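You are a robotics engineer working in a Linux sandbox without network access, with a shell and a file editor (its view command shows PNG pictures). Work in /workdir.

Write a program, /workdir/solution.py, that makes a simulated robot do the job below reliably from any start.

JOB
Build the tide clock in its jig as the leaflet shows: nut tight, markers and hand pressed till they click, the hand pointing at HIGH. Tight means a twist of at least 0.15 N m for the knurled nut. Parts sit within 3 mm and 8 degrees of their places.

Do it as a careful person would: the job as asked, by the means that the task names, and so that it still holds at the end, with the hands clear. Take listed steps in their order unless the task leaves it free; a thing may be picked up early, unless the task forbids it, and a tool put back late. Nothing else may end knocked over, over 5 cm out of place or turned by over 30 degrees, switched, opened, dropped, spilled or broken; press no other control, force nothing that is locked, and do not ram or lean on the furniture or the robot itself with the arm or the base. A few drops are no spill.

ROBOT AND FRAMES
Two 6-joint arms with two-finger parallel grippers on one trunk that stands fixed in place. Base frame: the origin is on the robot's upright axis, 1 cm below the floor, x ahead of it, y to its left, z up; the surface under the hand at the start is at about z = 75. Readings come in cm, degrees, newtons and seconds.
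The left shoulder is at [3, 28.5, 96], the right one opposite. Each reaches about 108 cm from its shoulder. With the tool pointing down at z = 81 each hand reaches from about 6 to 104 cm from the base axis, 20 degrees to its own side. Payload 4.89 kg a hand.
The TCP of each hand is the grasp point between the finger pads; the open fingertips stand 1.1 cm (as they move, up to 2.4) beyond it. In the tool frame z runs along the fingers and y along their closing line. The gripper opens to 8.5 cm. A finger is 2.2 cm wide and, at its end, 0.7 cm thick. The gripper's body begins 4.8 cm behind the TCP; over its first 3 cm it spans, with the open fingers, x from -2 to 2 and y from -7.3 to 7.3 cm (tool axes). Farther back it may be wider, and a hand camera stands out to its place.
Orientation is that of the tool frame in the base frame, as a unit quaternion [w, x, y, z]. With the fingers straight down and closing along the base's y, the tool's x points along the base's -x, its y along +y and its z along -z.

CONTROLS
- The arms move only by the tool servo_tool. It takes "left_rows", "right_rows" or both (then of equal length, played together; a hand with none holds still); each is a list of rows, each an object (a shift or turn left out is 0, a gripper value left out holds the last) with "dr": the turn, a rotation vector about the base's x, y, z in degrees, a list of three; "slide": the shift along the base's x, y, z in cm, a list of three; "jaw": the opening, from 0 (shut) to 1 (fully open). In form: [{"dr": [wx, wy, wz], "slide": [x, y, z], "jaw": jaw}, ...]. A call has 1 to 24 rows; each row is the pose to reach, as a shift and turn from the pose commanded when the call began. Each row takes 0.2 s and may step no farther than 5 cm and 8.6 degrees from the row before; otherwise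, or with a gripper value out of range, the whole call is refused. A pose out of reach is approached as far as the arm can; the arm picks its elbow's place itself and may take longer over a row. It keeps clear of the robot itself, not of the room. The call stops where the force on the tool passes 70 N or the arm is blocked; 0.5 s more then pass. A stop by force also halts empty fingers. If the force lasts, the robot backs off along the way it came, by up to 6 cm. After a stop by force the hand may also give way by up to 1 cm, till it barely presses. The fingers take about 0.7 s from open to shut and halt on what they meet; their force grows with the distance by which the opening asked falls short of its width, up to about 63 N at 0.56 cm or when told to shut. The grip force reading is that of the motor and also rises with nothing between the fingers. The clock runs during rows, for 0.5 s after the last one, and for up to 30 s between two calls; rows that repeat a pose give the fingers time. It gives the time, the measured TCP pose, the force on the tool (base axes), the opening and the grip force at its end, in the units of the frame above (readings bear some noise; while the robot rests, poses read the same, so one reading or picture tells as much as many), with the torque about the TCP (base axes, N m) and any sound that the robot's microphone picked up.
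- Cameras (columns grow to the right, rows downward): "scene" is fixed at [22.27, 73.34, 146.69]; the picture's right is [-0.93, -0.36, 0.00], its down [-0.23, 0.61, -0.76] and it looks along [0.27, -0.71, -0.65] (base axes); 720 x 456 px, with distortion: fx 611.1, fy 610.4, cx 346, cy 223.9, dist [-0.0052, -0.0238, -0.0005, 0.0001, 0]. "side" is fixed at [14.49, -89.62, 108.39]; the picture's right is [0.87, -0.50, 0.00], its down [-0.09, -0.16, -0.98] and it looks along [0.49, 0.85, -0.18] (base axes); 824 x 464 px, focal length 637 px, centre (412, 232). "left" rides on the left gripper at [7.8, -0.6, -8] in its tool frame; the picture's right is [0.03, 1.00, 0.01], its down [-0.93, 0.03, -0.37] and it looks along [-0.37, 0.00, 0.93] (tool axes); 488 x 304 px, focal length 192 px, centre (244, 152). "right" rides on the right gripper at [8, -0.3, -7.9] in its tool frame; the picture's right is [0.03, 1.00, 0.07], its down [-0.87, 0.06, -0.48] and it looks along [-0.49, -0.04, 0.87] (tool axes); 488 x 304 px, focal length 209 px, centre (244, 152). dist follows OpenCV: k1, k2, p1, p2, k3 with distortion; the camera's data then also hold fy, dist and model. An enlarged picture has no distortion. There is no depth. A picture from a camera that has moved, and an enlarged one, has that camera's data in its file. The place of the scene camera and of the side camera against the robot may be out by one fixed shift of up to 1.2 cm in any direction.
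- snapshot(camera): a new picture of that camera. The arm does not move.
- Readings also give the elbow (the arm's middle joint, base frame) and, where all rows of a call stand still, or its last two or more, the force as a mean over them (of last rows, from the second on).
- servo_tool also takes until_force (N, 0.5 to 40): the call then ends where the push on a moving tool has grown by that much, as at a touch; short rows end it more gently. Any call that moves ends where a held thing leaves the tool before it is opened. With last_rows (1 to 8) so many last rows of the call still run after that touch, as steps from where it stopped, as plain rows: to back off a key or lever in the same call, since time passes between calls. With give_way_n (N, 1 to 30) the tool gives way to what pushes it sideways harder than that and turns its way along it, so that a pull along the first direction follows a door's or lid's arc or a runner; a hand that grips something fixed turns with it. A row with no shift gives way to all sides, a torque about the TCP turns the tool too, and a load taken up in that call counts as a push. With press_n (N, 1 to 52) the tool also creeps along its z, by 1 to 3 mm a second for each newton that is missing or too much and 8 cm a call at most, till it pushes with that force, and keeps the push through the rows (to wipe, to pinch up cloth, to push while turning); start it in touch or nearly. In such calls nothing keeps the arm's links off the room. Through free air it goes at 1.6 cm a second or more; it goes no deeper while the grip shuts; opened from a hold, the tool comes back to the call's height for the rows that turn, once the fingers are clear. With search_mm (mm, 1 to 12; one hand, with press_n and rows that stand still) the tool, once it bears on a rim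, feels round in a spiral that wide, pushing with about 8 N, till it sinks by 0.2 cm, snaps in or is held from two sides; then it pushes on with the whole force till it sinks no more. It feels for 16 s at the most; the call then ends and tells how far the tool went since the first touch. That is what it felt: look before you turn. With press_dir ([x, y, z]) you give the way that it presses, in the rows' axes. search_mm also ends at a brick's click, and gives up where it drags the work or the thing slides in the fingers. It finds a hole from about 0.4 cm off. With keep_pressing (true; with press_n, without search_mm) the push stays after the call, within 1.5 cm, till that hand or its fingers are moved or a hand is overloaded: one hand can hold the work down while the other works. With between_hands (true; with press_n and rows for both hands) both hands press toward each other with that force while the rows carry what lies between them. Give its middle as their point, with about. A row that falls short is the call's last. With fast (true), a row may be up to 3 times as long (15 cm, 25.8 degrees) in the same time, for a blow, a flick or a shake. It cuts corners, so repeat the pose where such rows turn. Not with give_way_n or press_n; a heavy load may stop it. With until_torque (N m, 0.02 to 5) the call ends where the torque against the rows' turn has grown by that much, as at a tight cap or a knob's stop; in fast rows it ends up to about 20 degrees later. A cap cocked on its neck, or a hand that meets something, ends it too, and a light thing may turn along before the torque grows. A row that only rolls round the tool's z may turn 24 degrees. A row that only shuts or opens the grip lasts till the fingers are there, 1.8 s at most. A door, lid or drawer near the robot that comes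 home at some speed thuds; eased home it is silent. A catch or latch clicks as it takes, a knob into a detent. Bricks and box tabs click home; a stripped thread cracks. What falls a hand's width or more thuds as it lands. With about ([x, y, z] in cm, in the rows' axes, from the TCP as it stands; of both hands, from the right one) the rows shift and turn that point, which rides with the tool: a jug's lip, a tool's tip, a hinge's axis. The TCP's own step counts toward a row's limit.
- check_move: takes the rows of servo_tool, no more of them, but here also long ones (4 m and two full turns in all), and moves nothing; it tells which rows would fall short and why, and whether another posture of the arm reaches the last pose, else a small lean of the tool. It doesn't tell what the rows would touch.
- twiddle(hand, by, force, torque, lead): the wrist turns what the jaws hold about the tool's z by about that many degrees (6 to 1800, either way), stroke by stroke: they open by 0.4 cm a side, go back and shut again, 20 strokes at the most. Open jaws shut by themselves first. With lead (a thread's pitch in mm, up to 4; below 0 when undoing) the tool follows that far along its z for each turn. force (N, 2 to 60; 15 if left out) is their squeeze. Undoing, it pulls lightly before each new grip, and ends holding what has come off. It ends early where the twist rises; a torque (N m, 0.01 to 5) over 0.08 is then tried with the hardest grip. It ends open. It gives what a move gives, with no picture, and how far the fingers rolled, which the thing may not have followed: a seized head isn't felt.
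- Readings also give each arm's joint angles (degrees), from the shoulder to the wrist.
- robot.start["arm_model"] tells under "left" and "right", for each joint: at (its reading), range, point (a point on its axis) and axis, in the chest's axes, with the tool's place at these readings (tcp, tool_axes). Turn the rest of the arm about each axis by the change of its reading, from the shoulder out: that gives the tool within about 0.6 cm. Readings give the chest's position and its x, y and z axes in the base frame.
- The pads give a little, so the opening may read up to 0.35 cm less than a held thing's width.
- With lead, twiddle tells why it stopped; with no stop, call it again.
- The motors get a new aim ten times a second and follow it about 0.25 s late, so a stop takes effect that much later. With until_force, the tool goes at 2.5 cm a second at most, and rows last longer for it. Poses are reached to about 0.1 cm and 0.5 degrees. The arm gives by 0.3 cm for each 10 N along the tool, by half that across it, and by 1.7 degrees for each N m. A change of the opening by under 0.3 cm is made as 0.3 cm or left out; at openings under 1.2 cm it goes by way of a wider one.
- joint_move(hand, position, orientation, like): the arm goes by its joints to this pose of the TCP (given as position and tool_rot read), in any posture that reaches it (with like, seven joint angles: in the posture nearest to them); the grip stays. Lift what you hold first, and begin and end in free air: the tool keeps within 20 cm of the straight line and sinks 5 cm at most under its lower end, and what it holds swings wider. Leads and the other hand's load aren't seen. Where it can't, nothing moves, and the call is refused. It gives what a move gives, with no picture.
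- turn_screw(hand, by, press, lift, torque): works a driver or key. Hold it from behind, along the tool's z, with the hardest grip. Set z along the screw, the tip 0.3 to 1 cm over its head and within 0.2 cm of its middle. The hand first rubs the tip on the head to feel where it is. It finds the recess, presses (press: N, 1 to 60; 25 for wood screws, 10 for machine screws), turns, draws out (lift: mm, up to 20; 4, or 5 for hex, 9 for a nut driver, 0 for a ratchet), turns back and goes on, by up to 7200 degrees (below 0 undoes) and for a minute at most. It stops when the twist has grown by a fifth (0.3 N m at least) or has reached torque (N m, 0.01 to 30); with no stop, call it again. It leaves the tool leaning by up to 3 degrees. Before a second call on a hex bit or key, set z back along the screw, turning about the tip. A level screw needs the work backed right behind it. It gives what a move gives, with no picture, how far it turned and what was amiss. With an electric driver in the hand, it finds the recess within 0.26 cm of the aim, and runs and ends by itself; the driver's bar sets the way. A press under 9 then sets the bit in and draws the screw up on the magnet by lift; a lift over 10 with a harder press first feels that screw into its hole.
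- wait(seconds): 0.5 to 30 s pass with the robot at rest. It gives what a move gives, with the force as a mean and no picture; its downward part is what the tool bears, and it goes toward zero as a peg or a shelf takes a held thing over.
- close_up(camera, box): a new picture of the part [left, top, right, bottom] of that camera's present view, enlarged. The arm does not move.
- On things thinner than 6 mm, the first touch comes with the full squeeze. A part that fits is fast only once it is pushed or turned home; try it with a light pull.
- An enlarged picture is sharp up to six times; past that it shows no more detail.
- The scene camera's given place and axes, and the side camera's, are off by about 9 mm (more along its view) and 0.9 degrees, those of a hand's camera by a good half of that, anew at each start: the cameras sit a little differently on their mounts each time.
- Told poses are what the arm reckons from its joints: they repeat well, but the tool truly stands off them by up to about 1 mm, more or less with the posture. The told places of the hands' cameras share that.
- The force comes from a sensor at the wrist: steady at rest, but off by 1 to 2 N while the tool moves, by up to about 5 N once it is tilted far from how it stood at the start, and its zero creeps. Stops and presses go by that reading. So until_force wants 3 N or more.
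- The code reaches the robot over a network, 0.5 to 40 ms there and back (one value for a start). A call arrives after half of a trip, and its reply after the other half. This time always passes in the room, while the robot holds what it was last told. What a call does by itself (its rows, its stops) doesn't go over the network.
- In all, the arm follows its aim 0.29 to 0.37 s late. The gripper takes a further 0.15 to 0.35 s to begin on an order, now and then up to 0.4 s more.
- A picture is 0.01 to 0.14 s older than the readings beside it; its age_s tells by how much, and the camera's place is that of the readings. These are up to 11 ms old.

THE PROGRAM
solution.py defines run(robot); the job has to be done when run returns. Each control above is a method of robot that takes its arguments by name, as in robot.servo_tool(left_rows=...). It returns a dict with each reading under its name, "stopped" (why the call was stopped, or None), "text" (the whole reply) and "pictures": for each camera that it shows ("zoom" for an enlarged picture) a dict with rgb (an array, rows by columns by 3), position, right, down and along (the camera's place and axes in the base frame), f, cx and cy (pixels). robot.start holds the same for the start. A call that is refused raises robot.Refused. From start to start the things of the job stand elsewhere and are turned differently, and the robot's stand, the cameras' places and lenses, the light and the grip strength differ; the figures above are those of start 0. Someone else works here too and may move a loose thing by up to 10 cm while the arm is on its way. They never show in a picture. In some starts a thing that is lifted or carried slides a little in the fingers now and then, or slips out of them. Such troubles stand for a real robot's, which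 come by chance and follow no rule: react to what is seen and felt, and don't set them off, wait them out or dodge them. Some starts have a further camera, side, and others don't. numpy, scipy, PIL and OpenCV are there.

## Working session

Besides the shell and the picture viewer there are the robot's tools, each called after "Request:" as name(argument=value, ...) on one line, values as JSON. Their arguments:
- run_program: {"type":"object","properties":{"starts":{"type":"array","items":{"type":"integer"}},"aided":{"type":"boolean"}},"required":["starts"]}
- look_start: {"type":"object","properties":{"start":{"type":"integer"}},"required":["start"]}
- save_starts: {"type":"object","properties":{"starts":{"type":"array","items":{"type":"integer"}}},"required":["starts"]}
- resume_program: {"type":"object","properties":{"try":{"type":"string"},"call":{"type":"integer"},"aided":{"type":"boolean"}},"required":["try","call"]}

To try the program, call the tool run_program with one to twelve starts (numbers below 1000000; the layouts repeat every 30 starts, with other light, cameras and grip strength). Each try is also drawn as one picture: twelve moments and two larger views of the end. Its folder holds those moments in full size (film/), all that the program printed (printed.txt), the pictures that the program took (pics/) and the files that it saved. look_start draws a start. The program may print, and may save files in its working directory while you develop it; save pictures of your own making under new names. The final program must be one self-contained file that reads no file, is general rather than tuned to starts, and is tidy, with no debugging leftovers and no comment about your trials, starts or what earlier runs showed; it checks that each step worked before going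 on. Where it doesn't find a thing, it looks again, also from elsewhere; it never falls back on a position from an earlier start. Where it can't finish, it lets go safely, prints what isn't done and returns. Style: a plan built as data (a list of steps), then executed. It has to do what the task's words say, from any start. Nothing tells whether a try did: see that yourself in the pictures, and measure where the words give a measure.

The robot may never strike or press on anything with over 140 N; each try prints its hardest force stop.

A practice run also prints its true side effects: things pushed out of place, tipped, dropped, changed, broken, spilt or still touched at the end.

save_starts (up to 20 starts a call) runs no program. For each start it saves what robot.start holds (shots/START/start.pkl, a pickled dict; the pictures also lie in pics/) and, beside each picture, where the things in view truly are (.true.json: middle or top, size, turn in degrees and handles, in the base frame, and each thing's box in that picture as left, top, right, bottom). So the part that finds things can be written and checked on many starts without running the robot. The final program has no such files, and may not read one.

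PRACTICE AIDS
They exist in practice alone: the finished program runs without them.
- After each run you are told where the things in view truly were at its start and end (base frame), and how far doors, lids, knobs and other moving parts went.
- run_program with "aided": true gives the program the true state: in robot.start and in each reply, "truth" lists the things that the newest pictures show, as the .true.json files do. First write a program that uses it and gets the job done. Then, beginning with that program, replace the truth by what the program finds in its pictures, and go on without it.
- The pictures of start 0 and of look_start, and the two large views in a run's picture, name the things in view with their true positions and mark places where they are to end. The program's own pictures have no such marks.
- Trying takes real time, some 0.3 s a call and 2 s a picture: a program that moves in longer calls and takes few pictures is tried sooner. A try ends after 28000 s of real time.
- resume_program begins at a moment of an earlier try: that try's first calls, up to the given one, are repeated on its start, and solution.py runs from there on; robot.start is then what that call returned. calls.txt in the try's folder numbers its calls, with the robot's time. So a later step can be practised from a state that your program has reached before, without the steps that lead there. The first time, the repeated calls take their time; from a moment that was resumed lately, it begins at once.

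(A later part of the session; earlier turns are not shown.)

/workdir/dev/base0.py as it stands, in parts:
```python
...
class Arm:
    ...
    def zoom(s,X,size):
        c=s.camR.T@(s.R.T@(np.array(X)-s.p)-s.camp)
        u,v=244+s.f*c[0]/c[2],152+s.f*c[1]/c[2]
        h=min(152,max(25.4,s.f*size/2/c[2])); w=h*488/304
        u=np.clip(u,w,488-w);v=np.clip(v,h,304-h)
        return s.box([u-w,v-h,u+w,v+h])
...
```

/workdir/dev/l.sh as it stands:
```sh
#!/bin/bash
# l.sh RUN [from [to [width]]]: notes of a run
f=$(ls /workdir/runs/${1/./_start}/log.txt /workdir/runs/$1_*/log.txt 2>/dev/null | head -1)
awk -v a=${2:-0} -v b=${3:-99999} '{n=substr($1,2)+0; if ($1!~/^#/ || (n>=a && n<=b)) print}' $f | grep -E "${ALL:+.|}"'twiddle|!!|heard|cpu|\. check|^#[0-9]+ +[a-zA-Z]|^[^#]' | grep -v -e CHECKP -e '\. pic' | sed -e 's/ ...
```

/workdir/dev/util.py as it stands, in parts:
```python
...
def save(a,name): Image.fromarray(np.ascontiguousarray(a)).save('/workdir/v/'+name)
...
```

View /workdir/v/m.png

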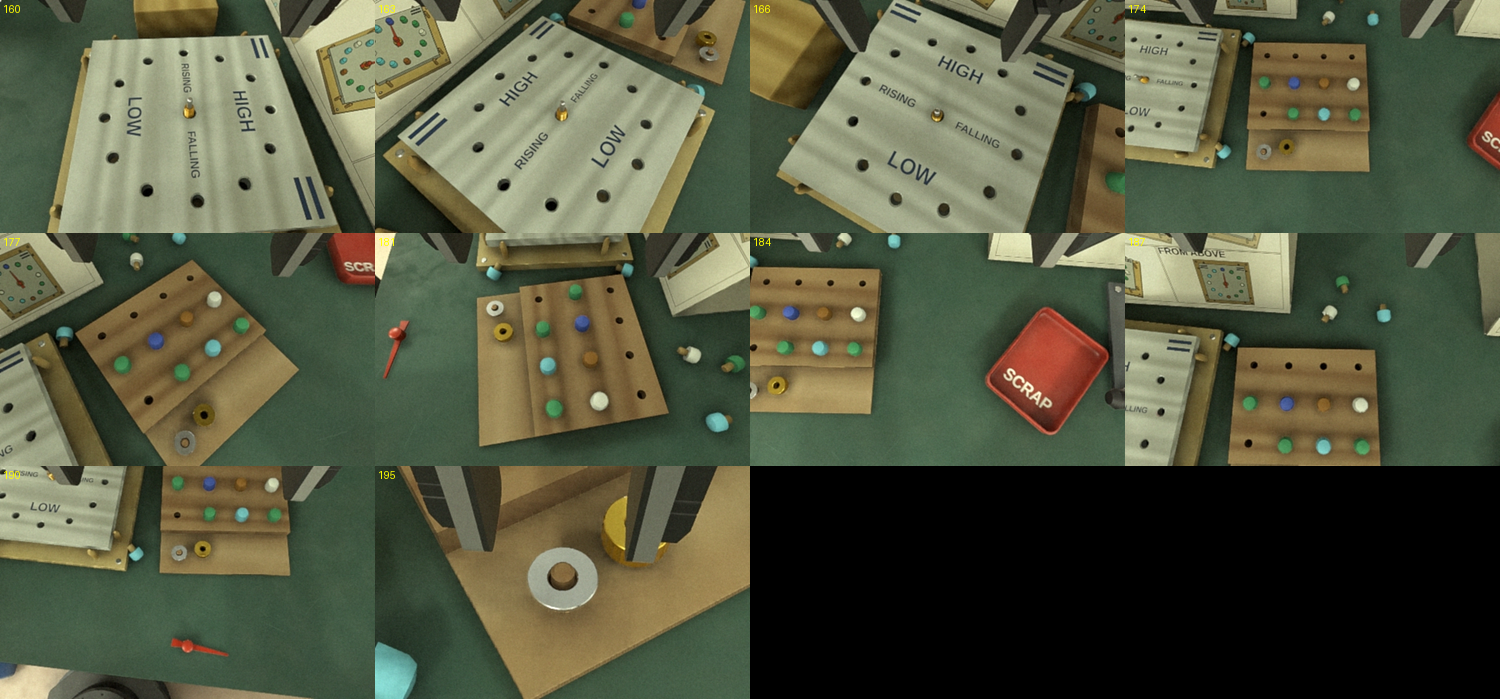

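```bash
cd /workdir && python - <<'E'
import glob
z=sorted(int(p.split('/')[-1].split('_')[0]) for p in glob.glob('runs/054_start128/pics/*zoom.png'))
L=[l.split() for l in open('runs/054_start128/calls.txt')]
k=0
for l in L:
    tag=''
    if l[3]=='close_up': tag=f'pic{z[k]}';k+=1
    if 540<int(l[0])<665: print(l[0],l[1],l[3][:5],tag,end=' | ')
E
echo; ALL=1 dev/l.sh 055.128 540 570 200; sed -n 1,200p src/40_arm.py
```

```text
541 862.1 servo  | 542 863.6 servo  | 543 865.8 servo  | 544 866.1 check  | 545 868.9 servo  | 546 872.0 servo  | 547 872.5 servo  | 548 873.8 servo  | 549 875.6 servo  | 550 875.6 check  | 551 879.5 servo  | 552 879.5 close pic598 | 553 879.6 check  | 554 883.6 servo  | 555 883.6 close pic601 | 556 884.8 check  | 557 888.3 servo  | 558 888.3 close pic604 | 559 888.8 check  | 560 891.6 servo  | 561 891.6 close pic607 | 562 891.7 check  | 563 895.8 servo  | 564 895.8 close pic610 | 565 896.6 check  | 566 896.6 check  | 567 899.2 servo  | 568 902.6 servo  | 569 904.0 servo  | 570 906.2 servo  | 571 906.4 check  | 572 910.2 servo  | 573 910.2 close pic619 | 574 912.3 servo  | 575 913.7 servo  | 576 915.3 servo  | 577 916.5 servo  | 578 917.5 servo  | 579 918.7 servo  | 580 920.5 servo  | 581 920.6 check  | 582 922.8 servo  | 583 925.9 servo  | 584 926.9 servo  | 585 927.9 servo  | 586 928.9 servo  | 587 930.0 servo  | 588 931.0 servo  | 589 931.0 check  | 590 933.3 servo  | 591 933.3 close pic638 | 592 933.4 check  | 593 937.4 servo  | 594 937.4 close pic641 | 595 939.3 check  | 596 944.3 servo  | 597 945.1 servo  | 598 945.1 close pic645 | 599 948.3 servo  | 600 949.3 servo  | 601 951.4 servo  | 602 953.6 servo  | 603 954.1 check  | 604 958.3 servo  | 605 959.1 servo  | 606 960.9 servo  | 607 961.0 check  | 608 964.4 servo  | 609 964.4 close pic657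 | 610 964.5 check  | 611 968.5 servo  | 612 968.5 close pic660 | 613 969.8 check  | 614 973.2 servo  | 615 973.2 close pic663 | 616 973.8 check  | 617 976.2 servo  | 618 976.2 close pic666 | 619 976.3 check  | 620 980.3 servo  | 621 980.3 close pic669 | 622 981.2 check  | 623 981.2 check  | 624 985.6 servo  | 625 989.0 servo  | 626 990.0 servo  | 627 991.2 servo  | 628 993.4 servo  | 629 993.6 check  | 630 998.6 servo  | 631 1001.0 servo  | 632 1001.0 close pic680 | 633 1003.1 servo  | 634 1004.5 servo  | 635 1006.1 servo  | 636 1007.3 servo  | 637 1008.3 servo  | 638 1009.5 servo  | 639 1011.3 servo  | 640 1011.4 check  | 641 1013.6 servo  | 642 1017.0 servo  | 643 1018.0 servo  | 644 1019.0 servo  | 645 1020.0 servo  | 646 1021.1 servo  | 647 1022.1 servo  | 648 1022.1 check  | 649 1024.8 servo  | 650 1024.8 close pic699 | 651 1025.4 check  | 652 1027.4 servo  | 653 1027.4 close pic702 | 654 1027.9 check  | 655 1030.1 servo  | 656 1030.1 close pic705 | 657 1030.7 check  | 658 1033.7 servo  | 659 1033.7 close pic708 | 660 1034.4 check  | 661 1038.6 servo  | 662 1038.8 check  | 663 1043.9 servo  | 664 1043.9 close pic713 | 
#540 made out marker <[ 63.64 -18.89 74.28] axis-29 tilt90.0> 0.932 [-0.44 0.14]
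#542 . t858.0 R[ 63.33 -19.91 79.4 ] F[ 0.1 -0.3 -1.3] T[ 0.09 -0.02 0. ] w3.59 g0.0 
#542 take aqua marker <[ 63.64 -18.89 74.28] axis-29 tilt90.0> right <[ 63.33 -19.92 76.41] axis61 tilt165.0> -0.459 3.555 False 0.000
#543 stands aqua marker [-0.01 -0.04 0. ] 0.944
#544 . t861.3 {'until_force': 4} R[ 63.35 -19.93 76.51] F[ 0.3 -0.4 -0.7] T[0.08 0.02 0.01] w3.59 g0.1 {'stopped': 'stopped in row 13 (right hand): FORCE'}
#545 . t862.3 R[ 63.36 -19.92 76.63] F[-0.1 0.2 -1.1] T[ 0. -0.03 -0.01] w3.59 g0.0 
#546 . t863.5 R[ 63.32 -19.95 76.73] F[-1.2 -0.4 2.3] T[ 0.03 -0.01 0. ] w1.4 g4.0 
#546 gripped 1.400 1.776
#546 SETBACK press the aqua marker in at 8 o'clock Setback('the aqua marker was not gripped') fit_marker set_in bring fetch take
#547 . t864.5 R[ 63.3 -19.94 76.57] F[-0.5 0.3 1.1] T[0.07 0.04 0.02] w2.03 g0.5 
#548 . t866.3 R[ 63.36 -19.92 80.59] F[-0.3 -0.9 -1. ] T[ 0.15 -0.05 0.01] w2.03 g0.0 
#550 . t869.8 R[ 65.59 -19.57 84.21] F[ 0. 0.1 -0.9] T[-0.03 -0.01 -0.01] w8.5 g0.0 
#553 . t873.9 R[ 63.82 -17.81 84.24] F[ 0.9 -0.3 -1. ] T[0.04 0.13 0.01] w8.5 g0.1 
#554 made out marker <[ 63.59 -18.44 74.22] axis-33 tilt90.0> 0.966 [-0.43 0.14]
#556 . t877.5 R[ 63.76 -19.1 79.41] F[-0.6 -0.4 -0.9] T[ 0.09 -0.09 -0.02] w3.63 g0.1 
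#556 take aqua marker <[ 63.59 -18.44 74.22] axis-33 tilt90.0> right <[ 63.79 -19.11 76.35] axis87 tilt165.0> 8.221 3.609 False 6.459
#557 stands aqua marker [-0.04 -0.04 0. ] 0.989
#558 . t880.9 {'until_force': 4} R[ 63.77 -19.12 76.51] F[-0.9 -1.2 -0.2] T[ 0.13 -0.12 -0.01] w3.63 g0.1 {'stopped': 'stopped in row 14 (right hand): FORCE'}
#559 . t881.9 R[ 63.75 -19.11 76.62] F[-0.3 -1.1 -0.8] T[ 0.18 -0.05 -0.01] w3.63 g0.1 
#560 . t884.0 R[ 63.78 -19.12 76.7 ] F[-1.1 -0.5 2. ] T[ 0.14 -0.09 -0.02] w1.83 g41.9 
#560 gripped 1.830 1.776
#561 . t886.2 R[ 63.73 -19.13 79.78] F[-0.7 -0.5 -1.3] T[ 0.12 -0.11 -0.03] w1.83 g41.4 
#563 . t889.5 R[ 36.08 -15.66 79.23] F[ 0.4 0.4 -0.6] T[-0.06 0.06 0. ] w1.83 g41.5 
#563 lay down aqua marker <[ 36.25 -15.35 74.2 ] axis-90 tilt85.3>
#564 . t892.6 {'until_force': 4} R[ 36.16 -15.65 76.79] F[-0.3 -0.7 -0.7] T[ 0.1 -0.05 0. ] w1.83 g41.1 {'stopped': 'stopped in row 13 (right hand): FORCE'}
#565 . t893.6 R[ 36.16 -15.64 76.8 ] F[-0.6 -0.6 -1.3] T[ 0.08 -0.11 0.02] w1.83 g41.6 
#566 . t894.9 R[ 36.16 -15.65 76.79] F[-0.5 -0.4 -1.2] T[ 0.06 -0.08 0.02] w2.77 g0.0 
#567 . t896.7 R[ 36.13 -15.65 79.99] F[ 0.6 -0.5 -2.3] T[0.09 0.06 0. ] w2.77 g0.0 
#569 . t899.0 R[ 37.74 -15.87 84.21] F[ 0. -0.3 -2.1] T[0.03 0.02 0. ] w8.5 g0.0 
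# ---------------------------------------------------------------- arms

UPPER_ARM, FOREARM, WRIST_SIDE, WRIST_LINK, HAND_LENGTH = 42.5, 39.2, 13.4, 10.0, 24.2
FULL_OPENING = 8.5


def fingertip(opening):
    """How far the fingertips stand beyond the TCP at this opening."""
    return np.sqrt(5.7 ** 2 - (opening / 2 - 0.55) ** 2) - 3.27


def pad_rim(opening):
    """The rim of a finger pad, with its rounded corners, midway between the fingers."""
    arc, tip = np.radians(np.linspace(0, 90, 16)), fingertip(opening)
    half = np.vstack([np.c_[np.linspace(0, 0.75, 16), np.full(16, tip)],
                      np.c_[0.75 + 0.35 * np.sin(arc), tip - 0.35 + 0.35 * np.cos(arc)],
                      np.c_[np.full(50, 1.1), np.linspace(tip - 0.35, tip - 3.0, 50)]])
    return np.insert(np.vstack([half, half * [-1, 1]]), 1, 0.0, axis=1)


def pinch(point, R, dip, width):
    """The pose at which the pads reach `dip` below a point and are centred on it at its level."""
    rim, ahead = pad_rim(width) @ R.T, np.cross(R[:, 1], Z)
    level = rim[:, 2].min() + dip
    chord = rim[rim[:, 2] <= level + 1e-3] @ ahead
    return Pose(point - level * Z - ahead * (chord.min() + chord.max()) / 2, R)


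class Arm:
    def __init__(self, rig, side):
        self.rig, self.side = rig, side
        self.sign = 1.0 if side == "left" else -1.0
        self.shoulder = np.array([6.0, 42.0 * self.sign, 96.0])
        self.mount, self.white, self.calibrated = np.zeros(6), np.zeros(2), False
        self.aim = self.pose
        self.held = self.dial = None
        view = View(rig.robot.snapshot(camera=side)["pictures"][side])
        self.bracket, self.focal, self.frame = self.pose.holding(view.told), view.f, view.size

    @property
    def pose(self):
        w, x, y, z = self.rig.state[self.side + "_tool_rot"]
        return Pose(self.rig.state[self.side + "_position"], Rotation.from_quat([x, y, z, w]).as_matrix())

    @property
    def force(self):
        return np.array(self.rig.state[self.side + "_force"], float)

    @property
    def opening(self):
        return float(self.rig.state[self.side + "_width"])

    @property
    def camera(self):
        """The hand camera in the tool's frame."""
        return self.bracket.carrying(Pose(self.mount[:3], turn(self.mount[3:])))

    def wrist(self, p, axis):
        """The wrist's middle, the normal of the arm's plane and the way the wrist link points."""
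        middle = p - HAND_LENGTH * axis
        out = middle - self.shoulder
        lean = np.arcsin(min(1.0, WRIST_SIDE / max(norm(out[:2]), 1e-6)))
        pan = np.arctan2(out[1], out[0]) + self.sign * lean
        normal = np.array([-np.sin(pan), np.cos(pan), 0.0])
        return middle, normal, unit(np.cross(axis, normal))

    def roll(self, pose):
        link = self.wrist(pose.p, pose.axis)[2]
        return np.degrees(np.arctan2(link @ pose.R[:, 1], -link @ pose.R[:, 0]))

    def rolled(self, p, axis, roll):
        link = self.wrist(p, axis)[2]
        return Pose(p, np.array([-link, np.cross(link, axis), axis]).T @ turn(Z * roll))

    def reaches(self, pose):
        middle, normal, link = self.wrist(pose.p, pose.axis)
        out = middle - WRIST_LINK * link - self.shoulder
        ahead = out @ np.cross(normal, Z)
        return (ahead > 4.0 and 14.0 < np.hypot(ahead, out[2]) < UPPER_ARM + FOREARM - 1.0
                and norm((middle - self.shoulder)[:2]) > WRIST_SIDE + 4.0
                and abs(self.roll(pose)) < 170.0 and abs(normal @ pose.axis) < 0.94)

    def spheres(self, pose, opening):
        """Middles and radii of balls that fill the hand, its camera and the wrist."""
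        balls = hand_balls(round(opening, 1))
        middle, normal, link = self.wrist(pose.p, pose.axis)
        knuckle = middle - WRIST_LINK * link
        forearm = knuckle + self.sign * WRIST_SIDE * normal
        camera = pose.carrying(self.bracket).world(box((-1.2, 1.2), (-0.3, 0.3), (-1.5, -3.5)))
        wrist = [middle + pose.axis, middle - 2 * pose.axis, knuckle, knuckle - 2 * link, forearm]
        return (np.vstack([pose.world(balls[:, :3]), camera, wrist]),
                np.r_[balls[:, 3], np.full(len(camera), 2.3), np.full(len(wrist), 6.0)])

    def path(self, start, goal, stride=4.0, sweep=8.0):
        """Rows from one pose to another that keep the last joint within its range."""
        tilt = turn_between(np.eye(3), swing(start.axis, goal.axis))
        first, last = self.roll(start), self.roll(goal)
        count = max(1, int(np.ceil(norm(goal.p - start.p) / stride)))
        while True:
            poses = [self.rolled(start.p + t * (goal.p - start.p), turn(t * tilt) @ start.axis,
                                 first + t * (last - first)) for t in np.arange(1, count + 1) / count]
            widest = max(norm(turn_between(a.R, b.R)) for a, b in zip([start] + poses, poses))
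            if widest <= sweep or count > 150:
                return poses
            count = int(np.ceil(count * min(widest / sweep, 12.0)))

    def through(self, goals, stride=4.0, sweep=8.0):
        return [pose for a, b in zip((self.aim,) + goals, goals) for pose in self.path(a, b, stride, sweep)]

    def go(self, *goals, stride=4.0, sweep=8.0, opening=None, **options):
        poses = self.through(goals, stride, sweep)
        return self.rig.play({self: poses + poses[-1:]}, opening, **options)

    def shift(self, d, **options):
        return self.go(self.aim.shifted(d), **options)

    def set_jaws(self, opening):
        return self.rig.play({self: [self.aim]}, opening)

    def picture(self, around=None, size=0.0):
        """The whole view, or a close-up that is `size` cm high at the given point."""
        robot = self.rig.robot
        if around is None:
            picture = robot.snapshot(camera=self.side)["pictures"][self.side]
        else:
            c = self.pose.carrying(self.camera).local(around)
            depth, whole = max(c[2], 3.0), self.frame
            half = whole / 2 * np.clip(self.focal * size / depth / whole[1], 1 / 6, 1)
            middle = np.clip(whole / 2 + self.focal * c[:2] / depth, half, whole - half)
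            corners = [float(v) for v in np.r_[middle - half, middle + half]]
            picture = robot.close_up(camera=self.side, box=corners)["pictures"]["zoom"]
        view = View(picture, self.mount, self.white)
        hand = view.told.holder(self.bracket)
        for part in finger_boxes(self.opening):
            view.hide(hand.world(box(*part)), int(0.03 * view.f / 12) + 1)
        return view


def finger_boxes(opening):
    """The pads, their backs and the links of both fingers, as x, y and z ranges in the tool's frame."""
    tip, half = fingertip(opening), opening / 2
    parts = [((-1.1, 1.1), (half, half + 0.7), (tip - 3.8, tip)),
             ((-0.8, 0.8), (half + 0.7, half + 1.35), (tip - 3.8, tip - 0.55)),
             ((-1.5, 1.5), (half + 0.05, half + 3.3), (tip - 5.6, tip - 3.8)),
             ((-2.0, 2.0), (0.0, min(half + 6.3, 7.4)), (-9.0, tip - 5.6))]
    return [(xs, (side * ys[0], side * ys[1]), zs) for xs, ys, zs in parts for side in (1, -1)]


@functools.lru_cache(maxsize=None)
def hand_balls(opening):
    """Rows of x, y, z and radius that fill the gripper, in the tool's frame."""
    balls = [[0.0, 0.0, z, 4.4] for z in np.arange(-9.0, -22.0, -3.0)]
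    for ranges in finger_boxes(opening):
        radius = np.ptp(ranges, axis=1).min() / 2
        steps = [np.linspace(min(r) + radius, max(r) - radius, int(np.ptp(r) / radius - 0.5)) for r in ranges]
        balls += [[*point, radius] for point in itertools.product(*steps)]
    return np.array(balls)


class Rig:
    """The robot with its newest readings."""

    def __init__(self, robot):
        self.robot, self.state, self.clicks = robot, robot.start, 0
        self.left, self.right = Arm(self, "left"), Arm(self, "right")
        self.arms = (self.left, self.right)
        self.mishaps = (Setback, robot.Refused, ValueError, IndexError, cv2.error)

    def call(self, control, **arguments):
        self.state = getattr(self.robot, control)(**arguments)
        self.clicks += any(sound in str(self.state.get("heard")) for sound in ("snap", "click"))
        return self.state

    def can_follow(self, paths):
        """Whether the arms can run through their poses, keeping clear of the robot itself."""
        orders = {arm.side + "_rows": rows(arm.aim, thinned(poses, 24)) for arm, poses in paths.items()}
        return "every row is in reach" in self.robot.check_move(**orders)["text"]

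    def play(self, paths, opening=None, **options):
        """Runs the arms through their poses; returns whether they got to the end without a stop."""
        count = max(len(poses) for poses in paths.values())
        for begin in range(0, count, 22):
            orders = {}
            for arm, poses in paths.items():
                part = [poses[min(k, len(poses) - 1)] for k in range(begin, min(begin + 22, count))]
                orders[arm.side + "_rows"] = rows(arm.aim, part, opening)
                arm.aim = part[-1]
            reply = self.call("servo_tool", **orders, **options)
            if reply["stopped"] or "out of reach" in reply["text"]:
                for arm in paths:
                    arm.aim = arm.pose
                return False
        return True


def thinned(poses, count):
    return [poses[(k * len(poses) - 1) // count] for k in range(1, count + 1)]


def rows(start, poses, opening=None):
```

```bash
cd /workdir && cat > solution.py <<'E'
from PIL import Image
def run(robot):
    s=robot.start
    print({k:s[k] for k in s if k in('right_position','right_tool_rot','right_width','right_grasp_force','right_force','stopped','heard')})
    p=robot.close_up(camera='right',box=[184,150,304,225])['pictures']['zoom']
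    q=robot.snapshot(camera='right')['pictures']['right']
    im=Image.new('RGB',(976,304));im.paste(Image.fromarray(p['rgb']).resize((488,304)).rotate(180),(0,0));im.paste(Image.fromarray(q['rgb']).rotate(180),(488,0));im.save('held.png')
E
```

```text
(no output)
```

Request:
resume_program(try="054_start128", call=545)

```text
start 128: the program ran to its end; ended at 869 s after 2 calls; force stops 0; side effects: tide marker5 is still touched; picture: runs/056_start128/film.png
truly, at the start (base frame, cm): clock movement middle [37.4, 5.8, 75.8], turned 124.0 degrees; tide dial middle [53.6, 13.6, 78.4], turned -90.0 degrees; dial washer middle [45.7, -24.1, 74.8], turned -11.0 degrees; sea glass marker middle [56.3, -27.7, 75.1], turned -58.0 degrees; sea glass marker middle [51.6, -28.0, 75.1], turned -80.0 degrees; sea glass marker middle [52.1, -37.1, 75.1], turned 55.0 degrees; sea glass marker middle [56.9, -36.9, 75.1], turned -149.0 degrees; sea glass marker middle [73.6, -34.2, 74.2], turned -160.0 degrees; sea glass marker middle [56.1, -23.1, 75.1], turned 7.0 degrees; sea glass marker middle [56.6, -32.3, 75.1], turned 163.0 degrees; sea glass marker middle [51.8, -32.6, 75.1], turned 46.0 degrees; sea glass marker middle [63.8, -19.0, 74.2], turned 150.0 degrees; sea glass marker middle [68.8, -32.3, 74.2], turned 149.0 degrees; sea glass marker middle [45.5, -17.8, 74.4], turned -98.0 degrees; sea glass marker middle [69.7, -40.1, 74.2], turned 6.0 degrees; knurled nut middle [46.6, -27.4, 74.2], turned 49.0 degrees
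truly, at the end (base frame, cm): clock movement middle [55.8, -6.0, 77.1], turned -92.0 degrees; tide dial middle [54.5, -6.0, 76.8], turned -91.0 degrees; dial washer middle [54.5, -5.9, 77.5], turned 46.0 degrees; sea glass marker middle [61.7, -6.2, 77.6], turned 0.0 degrees; sea glass marker middle [60.7, -9.7, 77.6], turned 10.0 degrees; sea glass marker middle [58.0, -12.3, 77.6], turned 129.0 degrees; sea glass marker middle [54.4, -13.2, 77.6], turned -105.0 degrees; sea glass marker middle [48.2, -9.4, 77.6], turned 141.0 degrees; sea glass marker middle [50.8, -12.1, 77.6], turned 22.0 degrees; sea glass marker middle [47.3, -5.8, 77.6], turned -168.0 degrees; sea glass marker middle [48.4, -2.2, 77.6], turned 89.0 degrees; sea glass marker middle [36.5, -15.5, 76.6], turned -150.0 degrees; sea glass marker middle [54.7, 1.2, 77.6], turned 172.0 degrees; sea glass marker middle [45.5, -17.8, 74.4], turned -98.0 degrees; sea glass marker middle [69.7, -40.1, 74.2], turned 6.0 degrees; knurled nut middle [54.5, -6.0, 78.1], turned -153.0 degrees
{'stopped': None, 'right_position': [36.49, -15.14, 79.01], 'right_tool_rot': [0.136, -0.693, 0.695, 0.134], 'right_force': [-0.2, -1.4, -0.9], 'right_width': 2.46, 'right_grasp_force': 68.4}
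```

Request:
resume_program(try="054_start128", call=547)

```text
start 128: the program ran to its end; ended at 873 s after 2 calls; force stops 0; side effects: none; picture: runs/057_start128/film.png
truly, at the start (base frame, cm): clock movement middle [37.4, 5.8, 75.8], turned 124.0 degrees; tide dial middle [53.6, 13.6, 78.4], turned -90.0 degrees; dial washer middle [45.7, -24.1, 74.8], turned -11.0 degrees; sea glass marker middle [56.3, -27.7, 75.1], turned -58.0 degrees; sea glass marker middle [51.6, -28.0, 75.1], turned -80.0 degrees; sea glass marker middle [52.1, -37.1, 75.1], turned 55.0 degrees; sea glass marker middle [56.9, -36.9, 75.1], turned -149.0 degrees; sea glass marker middle [73.6, -34.2, 74.2], turned -160.0 degrees; sea glass marker middle [56.1, -23.1, 75.1], turned 7.0 degrees; sea glass marker middle [56.6, -32.3, 75.1], turned 163.0 degrees; sea glass marker middle [51.8, -32.6, 75.1], turned 46.0 degrees; sea glass marker middle [63.8, -19.0, 74.2], turned 150.0 degrees; sea glass marker middle [68.8, -32.3, 74.2], turned 149.0 degrees; sea glass marker middle [45.5, -17.8, 74.4], turned -98.0 degrees; sea glass marker middle [69.7, -40.1, 74.2], turned 6.0 degrees; knurled nut middle [46.6, -27.4, 74.2], turned 49.0 degrees
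truly, at the end (base frame, cm): clock movement middle [55.8, -6.0, 77.1], turned -92.0 degrees; tide dial middle [54.5, -6.0, 76.8], turned -91.0 degrees; dial washer middle [54.5, -5.9, 77.5], turned 46.0 degrees; sea glass marker middle [61.7, -6.2, 77.6], turned 0.0 degrees; sea glass marker middle [60.7, -9.7, 77.6], turned 10.0 degrees; sea glass marker middle [58.0, -12.3, 77.6], turned 129.0 degrees; sea glass marker middle [54.4, -13.2, 77.6], turned -105.0 degrees; sea glass marker middle [48.2, -9.4, 77.6], turned 141.0 degrees; sea glass marker middle [50.8, -12.1, 77.6], turned 22.0 degrees; sea glass marker middle [47.3, -5.8, 77.6], turned -168.0 degrees; sea glass marker middle [48.4, -2.2, 77.6], turned 89.0 degrees; sea glass marker middle [39.9, -37.8, 74.5], turned -98.0 degrees; sea glass marker middle [54.7, 1.2, 77.6], turned 172.0 degrees; sea glass marker middle [45.5, -17.8, 74.4], turned -98.0 degrees; sea glass marker middle [69.7, -40.1, 74.2], turned 6.0 degrees; knurled nut middle [54.5, -6.0, 78.1], turned -153.0 degrees
{'stopped': 'stopped in row 2 (right hand): the held thing left the tool; the commanded pose is now the measured one', 'right_position': [36.49, -15.12, 76.58], 'right_tool_rot': [0.135, -0.693, 0.695, 0.135], 'right_force': [-0.7, -1.2, -0.1], 'right_width': 1.29, 'right_grasp_force': 0.1}
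```

Request:
resume_program(try="054_start128", call=602)

```text
start 128: the program ran to its end; ended at 954 s after 2 calls; force stops 0; side effects: tide marker1 is still touched; picture: runs/058_start128/film.png
truly, at the start (base frame, cm): clock movement middle [37.4, 5.8, 75.8], turned 124.0 degrees; tide dial middle [53.6, 13.6, 78.4], turned -90.0 degrees; dial washer middle [45.7, -24.1, 74.8], turned -11.0 degrees; sea glass marker middle [56.3, -27.7, 75.1], turned -58.0 degrees; sea glass marker middle [51.6, -28.0, 75.1], turned -80.0 degrees; sea glass marker middle [52.1, -37.1, 75.1], turned 55.0 degrees; sea glass marker middle [56.9, -36.9, 75.1], turned -149.0 degrees; sea glass marker middle [73.6, -34.2, 74.2], turned -160.0 degrees; sea glass marker middle [56.1, -23.1, 75.1], turned 7.0 degrees; sea glass marker middle [56.6, -32.3, 75.1], turned 163.0 degrees; sea glass marker middle [51.8, -32.6, 75.1], turned 46.0 degrees; sea glass marker middle [63.8, -19.0, 74.2], turned 150.0 degrees; sea glass marker middle [68.8, -32.3, 74.2], turned 149.0 degrees; sea glass marker middle [45.5, -17.8, 74.4], turned -98.0 degrees; sea glass marker middle [69.7, -40.1, 74.2], turned 6.0 degrees; knurled nut middle [46.6, -27.4, 74.2], turned 49.0 degrees
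truly, at the end (base frame, cm): clock movement middle [55.8, -6.0, 77.1], turned -92.0 degrees; tide dial middle [54.5, -6.0, 76.8], turned -92.0 degrees; dial washer middle [54.5, -5.9, 77.5], turned 45.0 degrees; sea glass marker middle [61.7, -6.2, 77.6], turned 0.0 degrees; sea glass marker middle [60.6, -9.7, 77.6], turned 9.0 degrees; sea glass marker middle [57.9, -12.3, 77.6], turned 129.0 degrees; sea glass marker middle [54.3, -13.2, 77.6], turned -105.0 degrees; sea glass marker middle [48.2, -9.4, 77.6], turned 141.0 degrees; sea glass marker middle [50.8, -12.1, 77.6], turned 22.0 degrees; sea glass marker middle [47.3, -5.8, 77.6], turned -168.0 degrees; sea glass marker middle [48.4, -2.2, 77.6], turned 89.0 degrees; sea glass marker middle [42.8, -40.7, 74.2], turned 16.0 degrees; sea glass marker middle [54.7, 1.2, 77.6], turned 172.0 degrees; sea glass marker middle [45.4, -17.9, 77.5], turned -97.0 degrees; sea glass marker middle [51.1, 0.3, 77.6], turned 13.0 degrees; knurled nut middle [54.5, -5.9, 78.1], turned -153.0 degrees
{'stopped': None, 'right_position': [45.77, -19.05, 79.77], 'right_tool_rot': [-0.106, 0.584, 0.801, 0.078], 'right_force': [-0.3, -0.5, -1.2], 'right_width': 2.11, 'right_grasp_force': 70.8}
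```

Request:
resume_program(try="054_start128", call=604)

```text
start 128: the program ran to its end; ended at 959 s after 2 calls; force stops 0; side effects: tide marker1 is still touched; picture: runs/059_start128/film.png
truly, at the start (base frame, cm): clock movement middle [37.4, 5.8, 75.8], turned 124.0 degrees; tide dial middle [53.6, 13.6, 78.4], turned -90.0 degrees; dial washer middle [45.7, -24.1, 74.8], turned -11.0 degrees; sea glass marker middle [56.3, -27.7, 75.1], turned -58.0 degrees; sea glass marker middle [51.6, -28.0, 75.1], turned -80.0 degrees; sea glass marker middle [52.1, -37.1, 75.1], turned 55.0 degrees; sea glass marker middle [56.9, -36.9, 75.1], turned -149.0 degrees; sea glass marker middle [73.6, -34.2, 74.2], turned -160.0 degrees; sea glass marker middle [56.1, -23.1, 75.1], turned 7.0 degrees; sea glass marker middle [56.6, -32.3, 75.1], turned 163.0 degrees; sea glass marker middle [51.8, -32.6, 75.1], turned 46.0 degrees; sea glass marker middle [63.8, -19.0, 74.2], turned 150.0 degrees; sea glass marker middle [68.8, -32.3, 74.2], turned 149.0 degrees; sea glass marker middle [45.5, -17.8, 74.4], turned -98.0 degrees; sea glass marker middle [69.7, -40.1, 74.2], turned 6.0 degrees; knurled nut middle [46.6, -27.4, 74.2], turned 49.0 degrees
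truly, at the end (base frame, cm): clock movement middle [55.8, -6.0, 77.1], turned -92.0 degrees; tide dial middle [54.5, -6.0, 76.8], turned -92.0 degrees; sea glass marker middle [61.7, -6.2, 77.6], turned 0.0 degrees; sea glass marker middle [60.6, -9.7, 77.6], turned 9.0 degrees; sea glass marker middle [57.9, -12.3, 77.6], turned 129.0 degrees; sea glass marker middle [54.3, -13.2, 77.6], turned -105.0 degrees; sea glass marker middle [48.2, -9.4, 77.6], turned 141.0 degrees; sea glass marker middle [50.8, -12.1, 77.6], turned 22.0 degrees; sea glass marker middle [47.3, -5.8, 77.6], turned -168.0 degrees; sea glass marker middle [48.4, -2.2, 77.6], turned 89.0 degrees; sea glass marker middle [42.8, -40.7, 74.2], turned 16.0 degrees; sea glass marker middle [54.7, 1.2, 77.6], turned 172.0 degrees; sea glass marker middle [37.2, -19.2, 76.8], turned -20.0 degrees; sea glass marker middle [51.1, 0.3, 77.6], turned 13.0 degrees; knurled nut middle [54.5, -5.9, 78.1], turned -153.0 degrees; marker rack middle [53.5, -30.2, 74.3], turned -87.0 degrees
{'stopped': None, 'right_position': [37.87, -19.93, 79.12], 'right_tool_rot': [-0.1, 0.714, -0.631, -0.286], 'right_force': [-1.2, -1.9, -0.5], 'right_width': 2.11, 'right_grasp_force': 70.5}
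```

```bash
cd /workdir && cp dev/solution_054.py solution.py; python - <<'E'
from PIL import Image
im=Image.new('RGB',(976+486,304*4))
import glob
for i,r in enumerate(['056','057','058','059']):
    im.paste(Image.open(f'runs/{r}_start128/held.png'),(0,304*i))
    f=sorted(glob.glob(f'runs/{r}_start128/film/*.png'))[-1]
    im.paste(Image.open(f).resize((486,304)),(976,304*i))
im.save('v/m.png')
E
cat src/70_job.py
```

```text
# ---------------------------------------------------------------- the steps of the job

NUT_START, NUT_TORQUE, THREAD_PITCH = 0.85, 0.25, 1.0   # cm over the dial's face, N m, mm
HAND_LOOSE, HAND_SEAT = 1.57, 1.17                      # cm over the dial's face
HARDEST_PRESS = 58.0
ATTEMPTS = 7

Step = collections.namedtuple("Step", "title action arguments", defaults=[()])


def fit_movement(bench):
    part = bring(bench, "movement", None)
    let_go(bench.arm)
    views = from_two_sides(bench, bench.arm, bench.jig.p + 2 * Z, 22, 13)
    part.pose, share = fit(views, part.pose, movement_outline, (0.3, 0.3, 0.3, 3, 3, 3, 0), (8, 4, 2, 2), "hues")
    off = bench.jig.holding(part.pose)
    note("movement sits", off, share)
    if share < 0.4 or norm(off.p[:2]) > 0.35 or off.p[2] > 0.3 or norm(turn_between(np.eye(3), off.R)) > 4:
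        raise Setback("the movement does not sit in the jig's pocket")
    part.fitted = True


def fit_dial(bench):
    seat = Pose(bench.jig.world(Z * (CASE_HEIGHT + DIAL_THICK)), bench.jig.R, bench.scale)
    seat.p[:2] = (seat.p[:2] + bench.parts[0].pose.world(Z * THREAD_TOP)[:2]) / 2
    for _ in range(7):
        bench.park(bench.right)
        bench.arm = bench.left
        try:
            measure_dial(bench, bench.left)
        except Setback:
            find_dial(bench, bench.left)
            measure_dial(bench, bench.left)
        note("dial off", seat.holding(bench.dial))
        if norm(bench.dial.p - seat.p) < 0.3 and norm(turn_between(bench.dial.R, seat.R)) < 2.5:
            return
        move = next_dial_move(bench, seat)
        if move:
            move_dial(bench, *move)
        else:
            coax_dial(bench)
    raise Setback("the dial does not lie in the jig")


def waiting(bench, name):
    """The part of this name that stands at its seat and is not yet made fast, if there is one."""
    return next((part for part in bench.parts if part.name == name and not part.fitted), None)


def set_in(bench, name, place):
    """Sets a part loosely at its place on the dial, unless it is there already."""
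    part = waiting(bench, name)
    if not part:
        part = bring(bench, name, place)
        let_go(bench.arm)
    part.pose = part.seat = bench.seat(place)
    return part


def fit_washer(bench):
    part = set_in(bench, "washer", np.zeros(3))
    if not stands_there(bench.look(bench.arm, part.middle, 19, 6, Z - 0.3 * X), part, 0.45):
        raise Setback("the washer does not lie on the dial")
    part.fitted = True


def feel_nut(arm):
    """The height of the nut's top, felt with the fingers on either side of the spindle."""
    arm.shift(1.5 * Z, stride=0.8)
    arm.set_jaws(1.35)
    arm.shift(-1.5 * Z, stride=0.2, until_force=4)
    top = arm.pose.world(pad_rim(arm.opening))[:, 2].min()
    note("nut top", top - arm.dial.p[2] - arm.dial.s * (WASHER_THICK + NUT_THICK))
    arm.shift(3 * Z, stride=0.8)
    return top


def fit_nut(bench):
    part = waiting(bench, "nut") or bring(bench, "nut", Z * NUT_START)
    arm, height = bench.arm, NUT_START
    R = tool(arm.aim.yaw + 180)
    if not arm.held:
        bench.travel(arm, pinch(bench.dial.world(4 * Z), R, 0.25, 2 * NUT_RADIUS))
    arm.held = part.grip = None
    part.pose = part.seat = bench.seat(Z * WASHER_THICK)
    for _ in range(7):
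        arm.go(pinch(bench.dial.world(Z * (height + 0.48)), R, 0.25, 2 * NUT_RADIUS), stride=0.25,
               opening=2 * NUT_RADIUS + 0.9)
        reply = bench.rig.call("twiddle", hand=arm.side, by=1800, force=20, torque=NUT_TORQUE, lead=THREAD_PITCH)
        arm.aim, height = arm.pose, max(WASHER_THICK, height - 0.3)
        arm.set_jaws(2 * NUT_RADIUS + 0.9)
        if "torque asked" in str(reply["stopped"]):
            break
    else:
        raise Setback("the nut does not come tight")
    if feel_nut(arm) > part.pose.world(Z * NUT_THICK)[2] + 0.4:
        raise Setback("the nut is not down on the washer")
    bench.left.dial = bench.right.dial = None
    measure_dial(bench, arm)
    part.fitted = True


def push_till_click(rig, arm, part):
    """Presses down harder and harder till the part has clicked, and eases off again."""
    start = arm.pose
    unloaded = arm.force[2] - 25 * (start.p[2] - arm.aim.p[2])
    while rig.clicks == part.clicks and arm.force[2] - unloaded < HARDEST_PRESS and start.p[2] - arm.pose.p[2] < 1.0:
        if not arm.shift(-0.3 * Z):
            break
    arm.go(Pose(np.r_[arm.aim.p[:2], arm.pose.p[2]], arm.aim.R), stride=0.8)


def press_home(bench, part, height, travel):
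    """Presses a part home with the shut fingers, unless it has clicked already or has more than `travel` to go."""
    rig, arm, top = bench.rig, bench.arm, part.pose.world(Z * height)
    if rig.clicks == part.clicks:
        if bench.touch(arm, top, part) < top[2] + travel:
            note("proud", arm.pose.world(pad_rim(0.0))[:, 2].min() - top[2])
            push_till_click(rig, arm, part)
        note("pressed", arm.pose.world(pad_rim(0.0))[:, 2].min() - top[2])
        arm.shift(3 * Z)
    if rig.clicks == part.clicks:
        part.seat = None
        raise Setback("the %s did not click" % part.name)
    part.fitted = True


def fit_marker(bench, hour, colour):
    press_home(bench, set_in(bench, colour + " marker", HOURS[hour]), HEAD_HEIGHT, 0.6)


def hand_error(bench, view):
    """The angle from HIGH to where the hand on the spindle points."""
    seat, along = bench.seat(Z * HAND_SEAT), np.linspace(2.2, 4.6, 12)[:, None]
    reddest = max(ring(1.0, 0.0, 180), key=lambda way: tint_at(view, seat.world(along * way + 0.2 * Z)) @ [1.0, 0.2])
    fits = (fit_part([view], "hand", seat.spun(spin), (0.1, 0.1, 0, 0, 0, 5, 0), (8, 4, 2, 2))
            for spin in (0, heading(reddest)))
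    hand, share = max(fits, key=lambda found: found[1])
    note("hand", seat.holding(hand), share)
    if share < 0.6:
        raise Setback("the hand is not seen on the spindle")
    return wrap(hand.yaw - seat.yaw)


def grip_on_spindle(bench, arm, middle, radius, sides):
    """Grips the round part whose middle has this pose, with the tool turned from it by one of these angles."""
    width = 2 * radius * bench.scale
    poses = [pinch(middle.p, tool(middle.yaw + side), 0.3, width) for side in sides]
    pose = bench.hover(arm, [pose for pose in poses if abs(arm.roll(pose)) < 140], 2.8, width + 1.2)
    arm.go(pose, stride=0.25)
    arm.set_jaws(0.0)
    if abs(arm.opening - width) > 0.35:
        raise Setback("the part on the spindle was not gripped")


def leave_spindle(arm):
    arm.set_jaws(arm.opening + 1.2)
    arm.shift(3 * Z, stride=0.8)


def aim_hand(bench, arm, part):
    """Turns the gripped hand till the camera shows it pointing at HIGH."""
    for _ in range(4):
        error = hand_error(bench, arm.picture(part.pose.p, 10))
        if abs(error) < 1.5:
            return
        arm.go(Pose(arm.aim.p, turn(-error * Z) @ arm.aim.R), sweep=3.0)
        part.pose = part.seat = bench.seat(Z * HAND_SEAT)
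    raise Setback("the hand could not be aimed")


def fit_hand(bench):
    """Sets the hand on loosely, aims it and presses it home without letting go, for it cannot be turned later."""
    part, seat = set_in(bench, "hand", Z * HAND_LOOSE), bench.seat(Z * HAND_SEAT)
    arm = bench.arm
    part.pose = part.seat = seat.spun(hand_error(bench, bench.look(arm, seat.p, 19, 14, Z - 0.1 * X)))
    if bench.rig.clicks == part.clicks:
        grip_on_spindle(bench, arm, part.pose.shifted(0.8 * bench.scale * Z), HUB_RADIUS, (90, -90, 60, -60))
        aim_hand(bench, arm, part)
        push_till_click(bench.rig, arm, part)
        leave_spindle(arm)
    press_home(bench, part, HUB_HEIGHT, 0.75)


def settle_clock(bench):
    """Feels whether the clock is right down in the jig; if not, it is set in anew by its nut."""
    arm, hand = bench.arm, bench.parts[-1]
    top = hand.pose.world(Z * HUB_HEIGHT)
    proud = bench.touch(arm, top, hand) - top[2]
    note("hub top", proud)
    arm.shift(3 * Z)
    if proud > 0.27:
        raised = bench.dial.shifted(proud * Z)
        grip_on_spindle(bench, arm, raised.shifted(0.66 * Z), NUT_RADIUS, (0, 180))
        feel_in(bench.rig, {arm: arm.pose.holding(raised)}, bench.dial, POCKET_HEIGHT, 0.1, -0.25)
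        leave_spindle(arm)
        raise Setback("the clock does not lie right down in the jig")


def inspect(bench, markers):
    """Checks in a last look that every marker and the hand are as the leaflet shows."""
    view = bench.look(bench.arm, bench.dial.p, 26, 20, Z - 0.1 * X)
    for hour, colour in markers:
        if marker_colour(tint_at(view, bench.dial.world(HOURS[hour] + ring(0.5, 1.3, 12)))) != colour:
            raise Setback("the marker at %d o'clock is not %s" % (hour or 12, colour))
    if abs(hand_error(bench, view)) > 7:
        raise Setback("the hand does not point at HIGH")


def is_at_seat(bench, part):
    if part.kind in ("marker", "hand") and bench.rig.clicks > part.clicks:
        return True
    view, seated = bench.look(bench.arm, part.seat.p, 22, 9), Part(part.kind, part.seat)
    return stands_there(view, seated) and unlikeness(tint_at(view, seated.middle + ring(0.62)), part.name) < 1.4


def free_hand(bench, arm):
    """Lays down what the hand carries, or else opens it and lifts it off the work."""
    part = arm.held
    if part and arm.opening > part.width - 0.35:
        arm.shift(Z * np.clip(bench.table + 12 - arm.pose.p[2], 0, 4), stride=0.8)
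        lay_down(bench, arm)
        return
    if part:
        part.pose = arm.pose.carrying(part.grip)
        arm.held = part.grip = None
    if arm.pose.p[2] < bench.table + 12:
        arm.set_jaws(arm.opening + 0.6)
        arm.shift(4 * Z, stride=0.8)
        arm.aim = arm.pose


def recover(bench):
    """Frees the hands after a setback and drops what is no longer sure."""
    for arm in bench.rig.arms:
        free_hand(bench, arm)
    for part in [part for part in bench.parts if not part.fitted]:
        if part.seat and part.name in TINTS and is_at_seat(bench, part):
            part.pose = part.seat
        else:
            forget(bench, part)


def assembly(marker_steps):
    """The leaflet's steps in their order."""
    markers = [marker for step in marker_steps for marker in step]
    return [Step("set the movement into the jig", fit_movement),
            Step("lay the dial over the movement", fit_dial),
            Step("look over the small parts", look_over_parts),
            Step("put the washer on", fit_washer),
            Step("screw the nut tight", fit_nut),
            *(Step("press the %s marker in at %d o'clock" % (colour, hour or 12), fit_marker, (hour, colour))
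              for hour, colour in markers),
            Step("press the hand on, pointing at HIGH", fit_hand),
            Step("check that the clock lies in the jig", settle_clock),
            Step("check the finished clock", inspect, (markers,))]


def persist(bench, step):
    """Carries out one step, trying again after setbacks."""
    for attempt in range(ATTEMPTS):
        try:
            if attempt:
                recover(bench)
            return step.action(bench, *step.arguments)
        except bench.rig.mishaps as setback:
            print("%s: %s" % (step.title, setback))
            note("SETBACK", step.title, repr(setback), where(setback))
    raise Setback("could not " + step.title)
```

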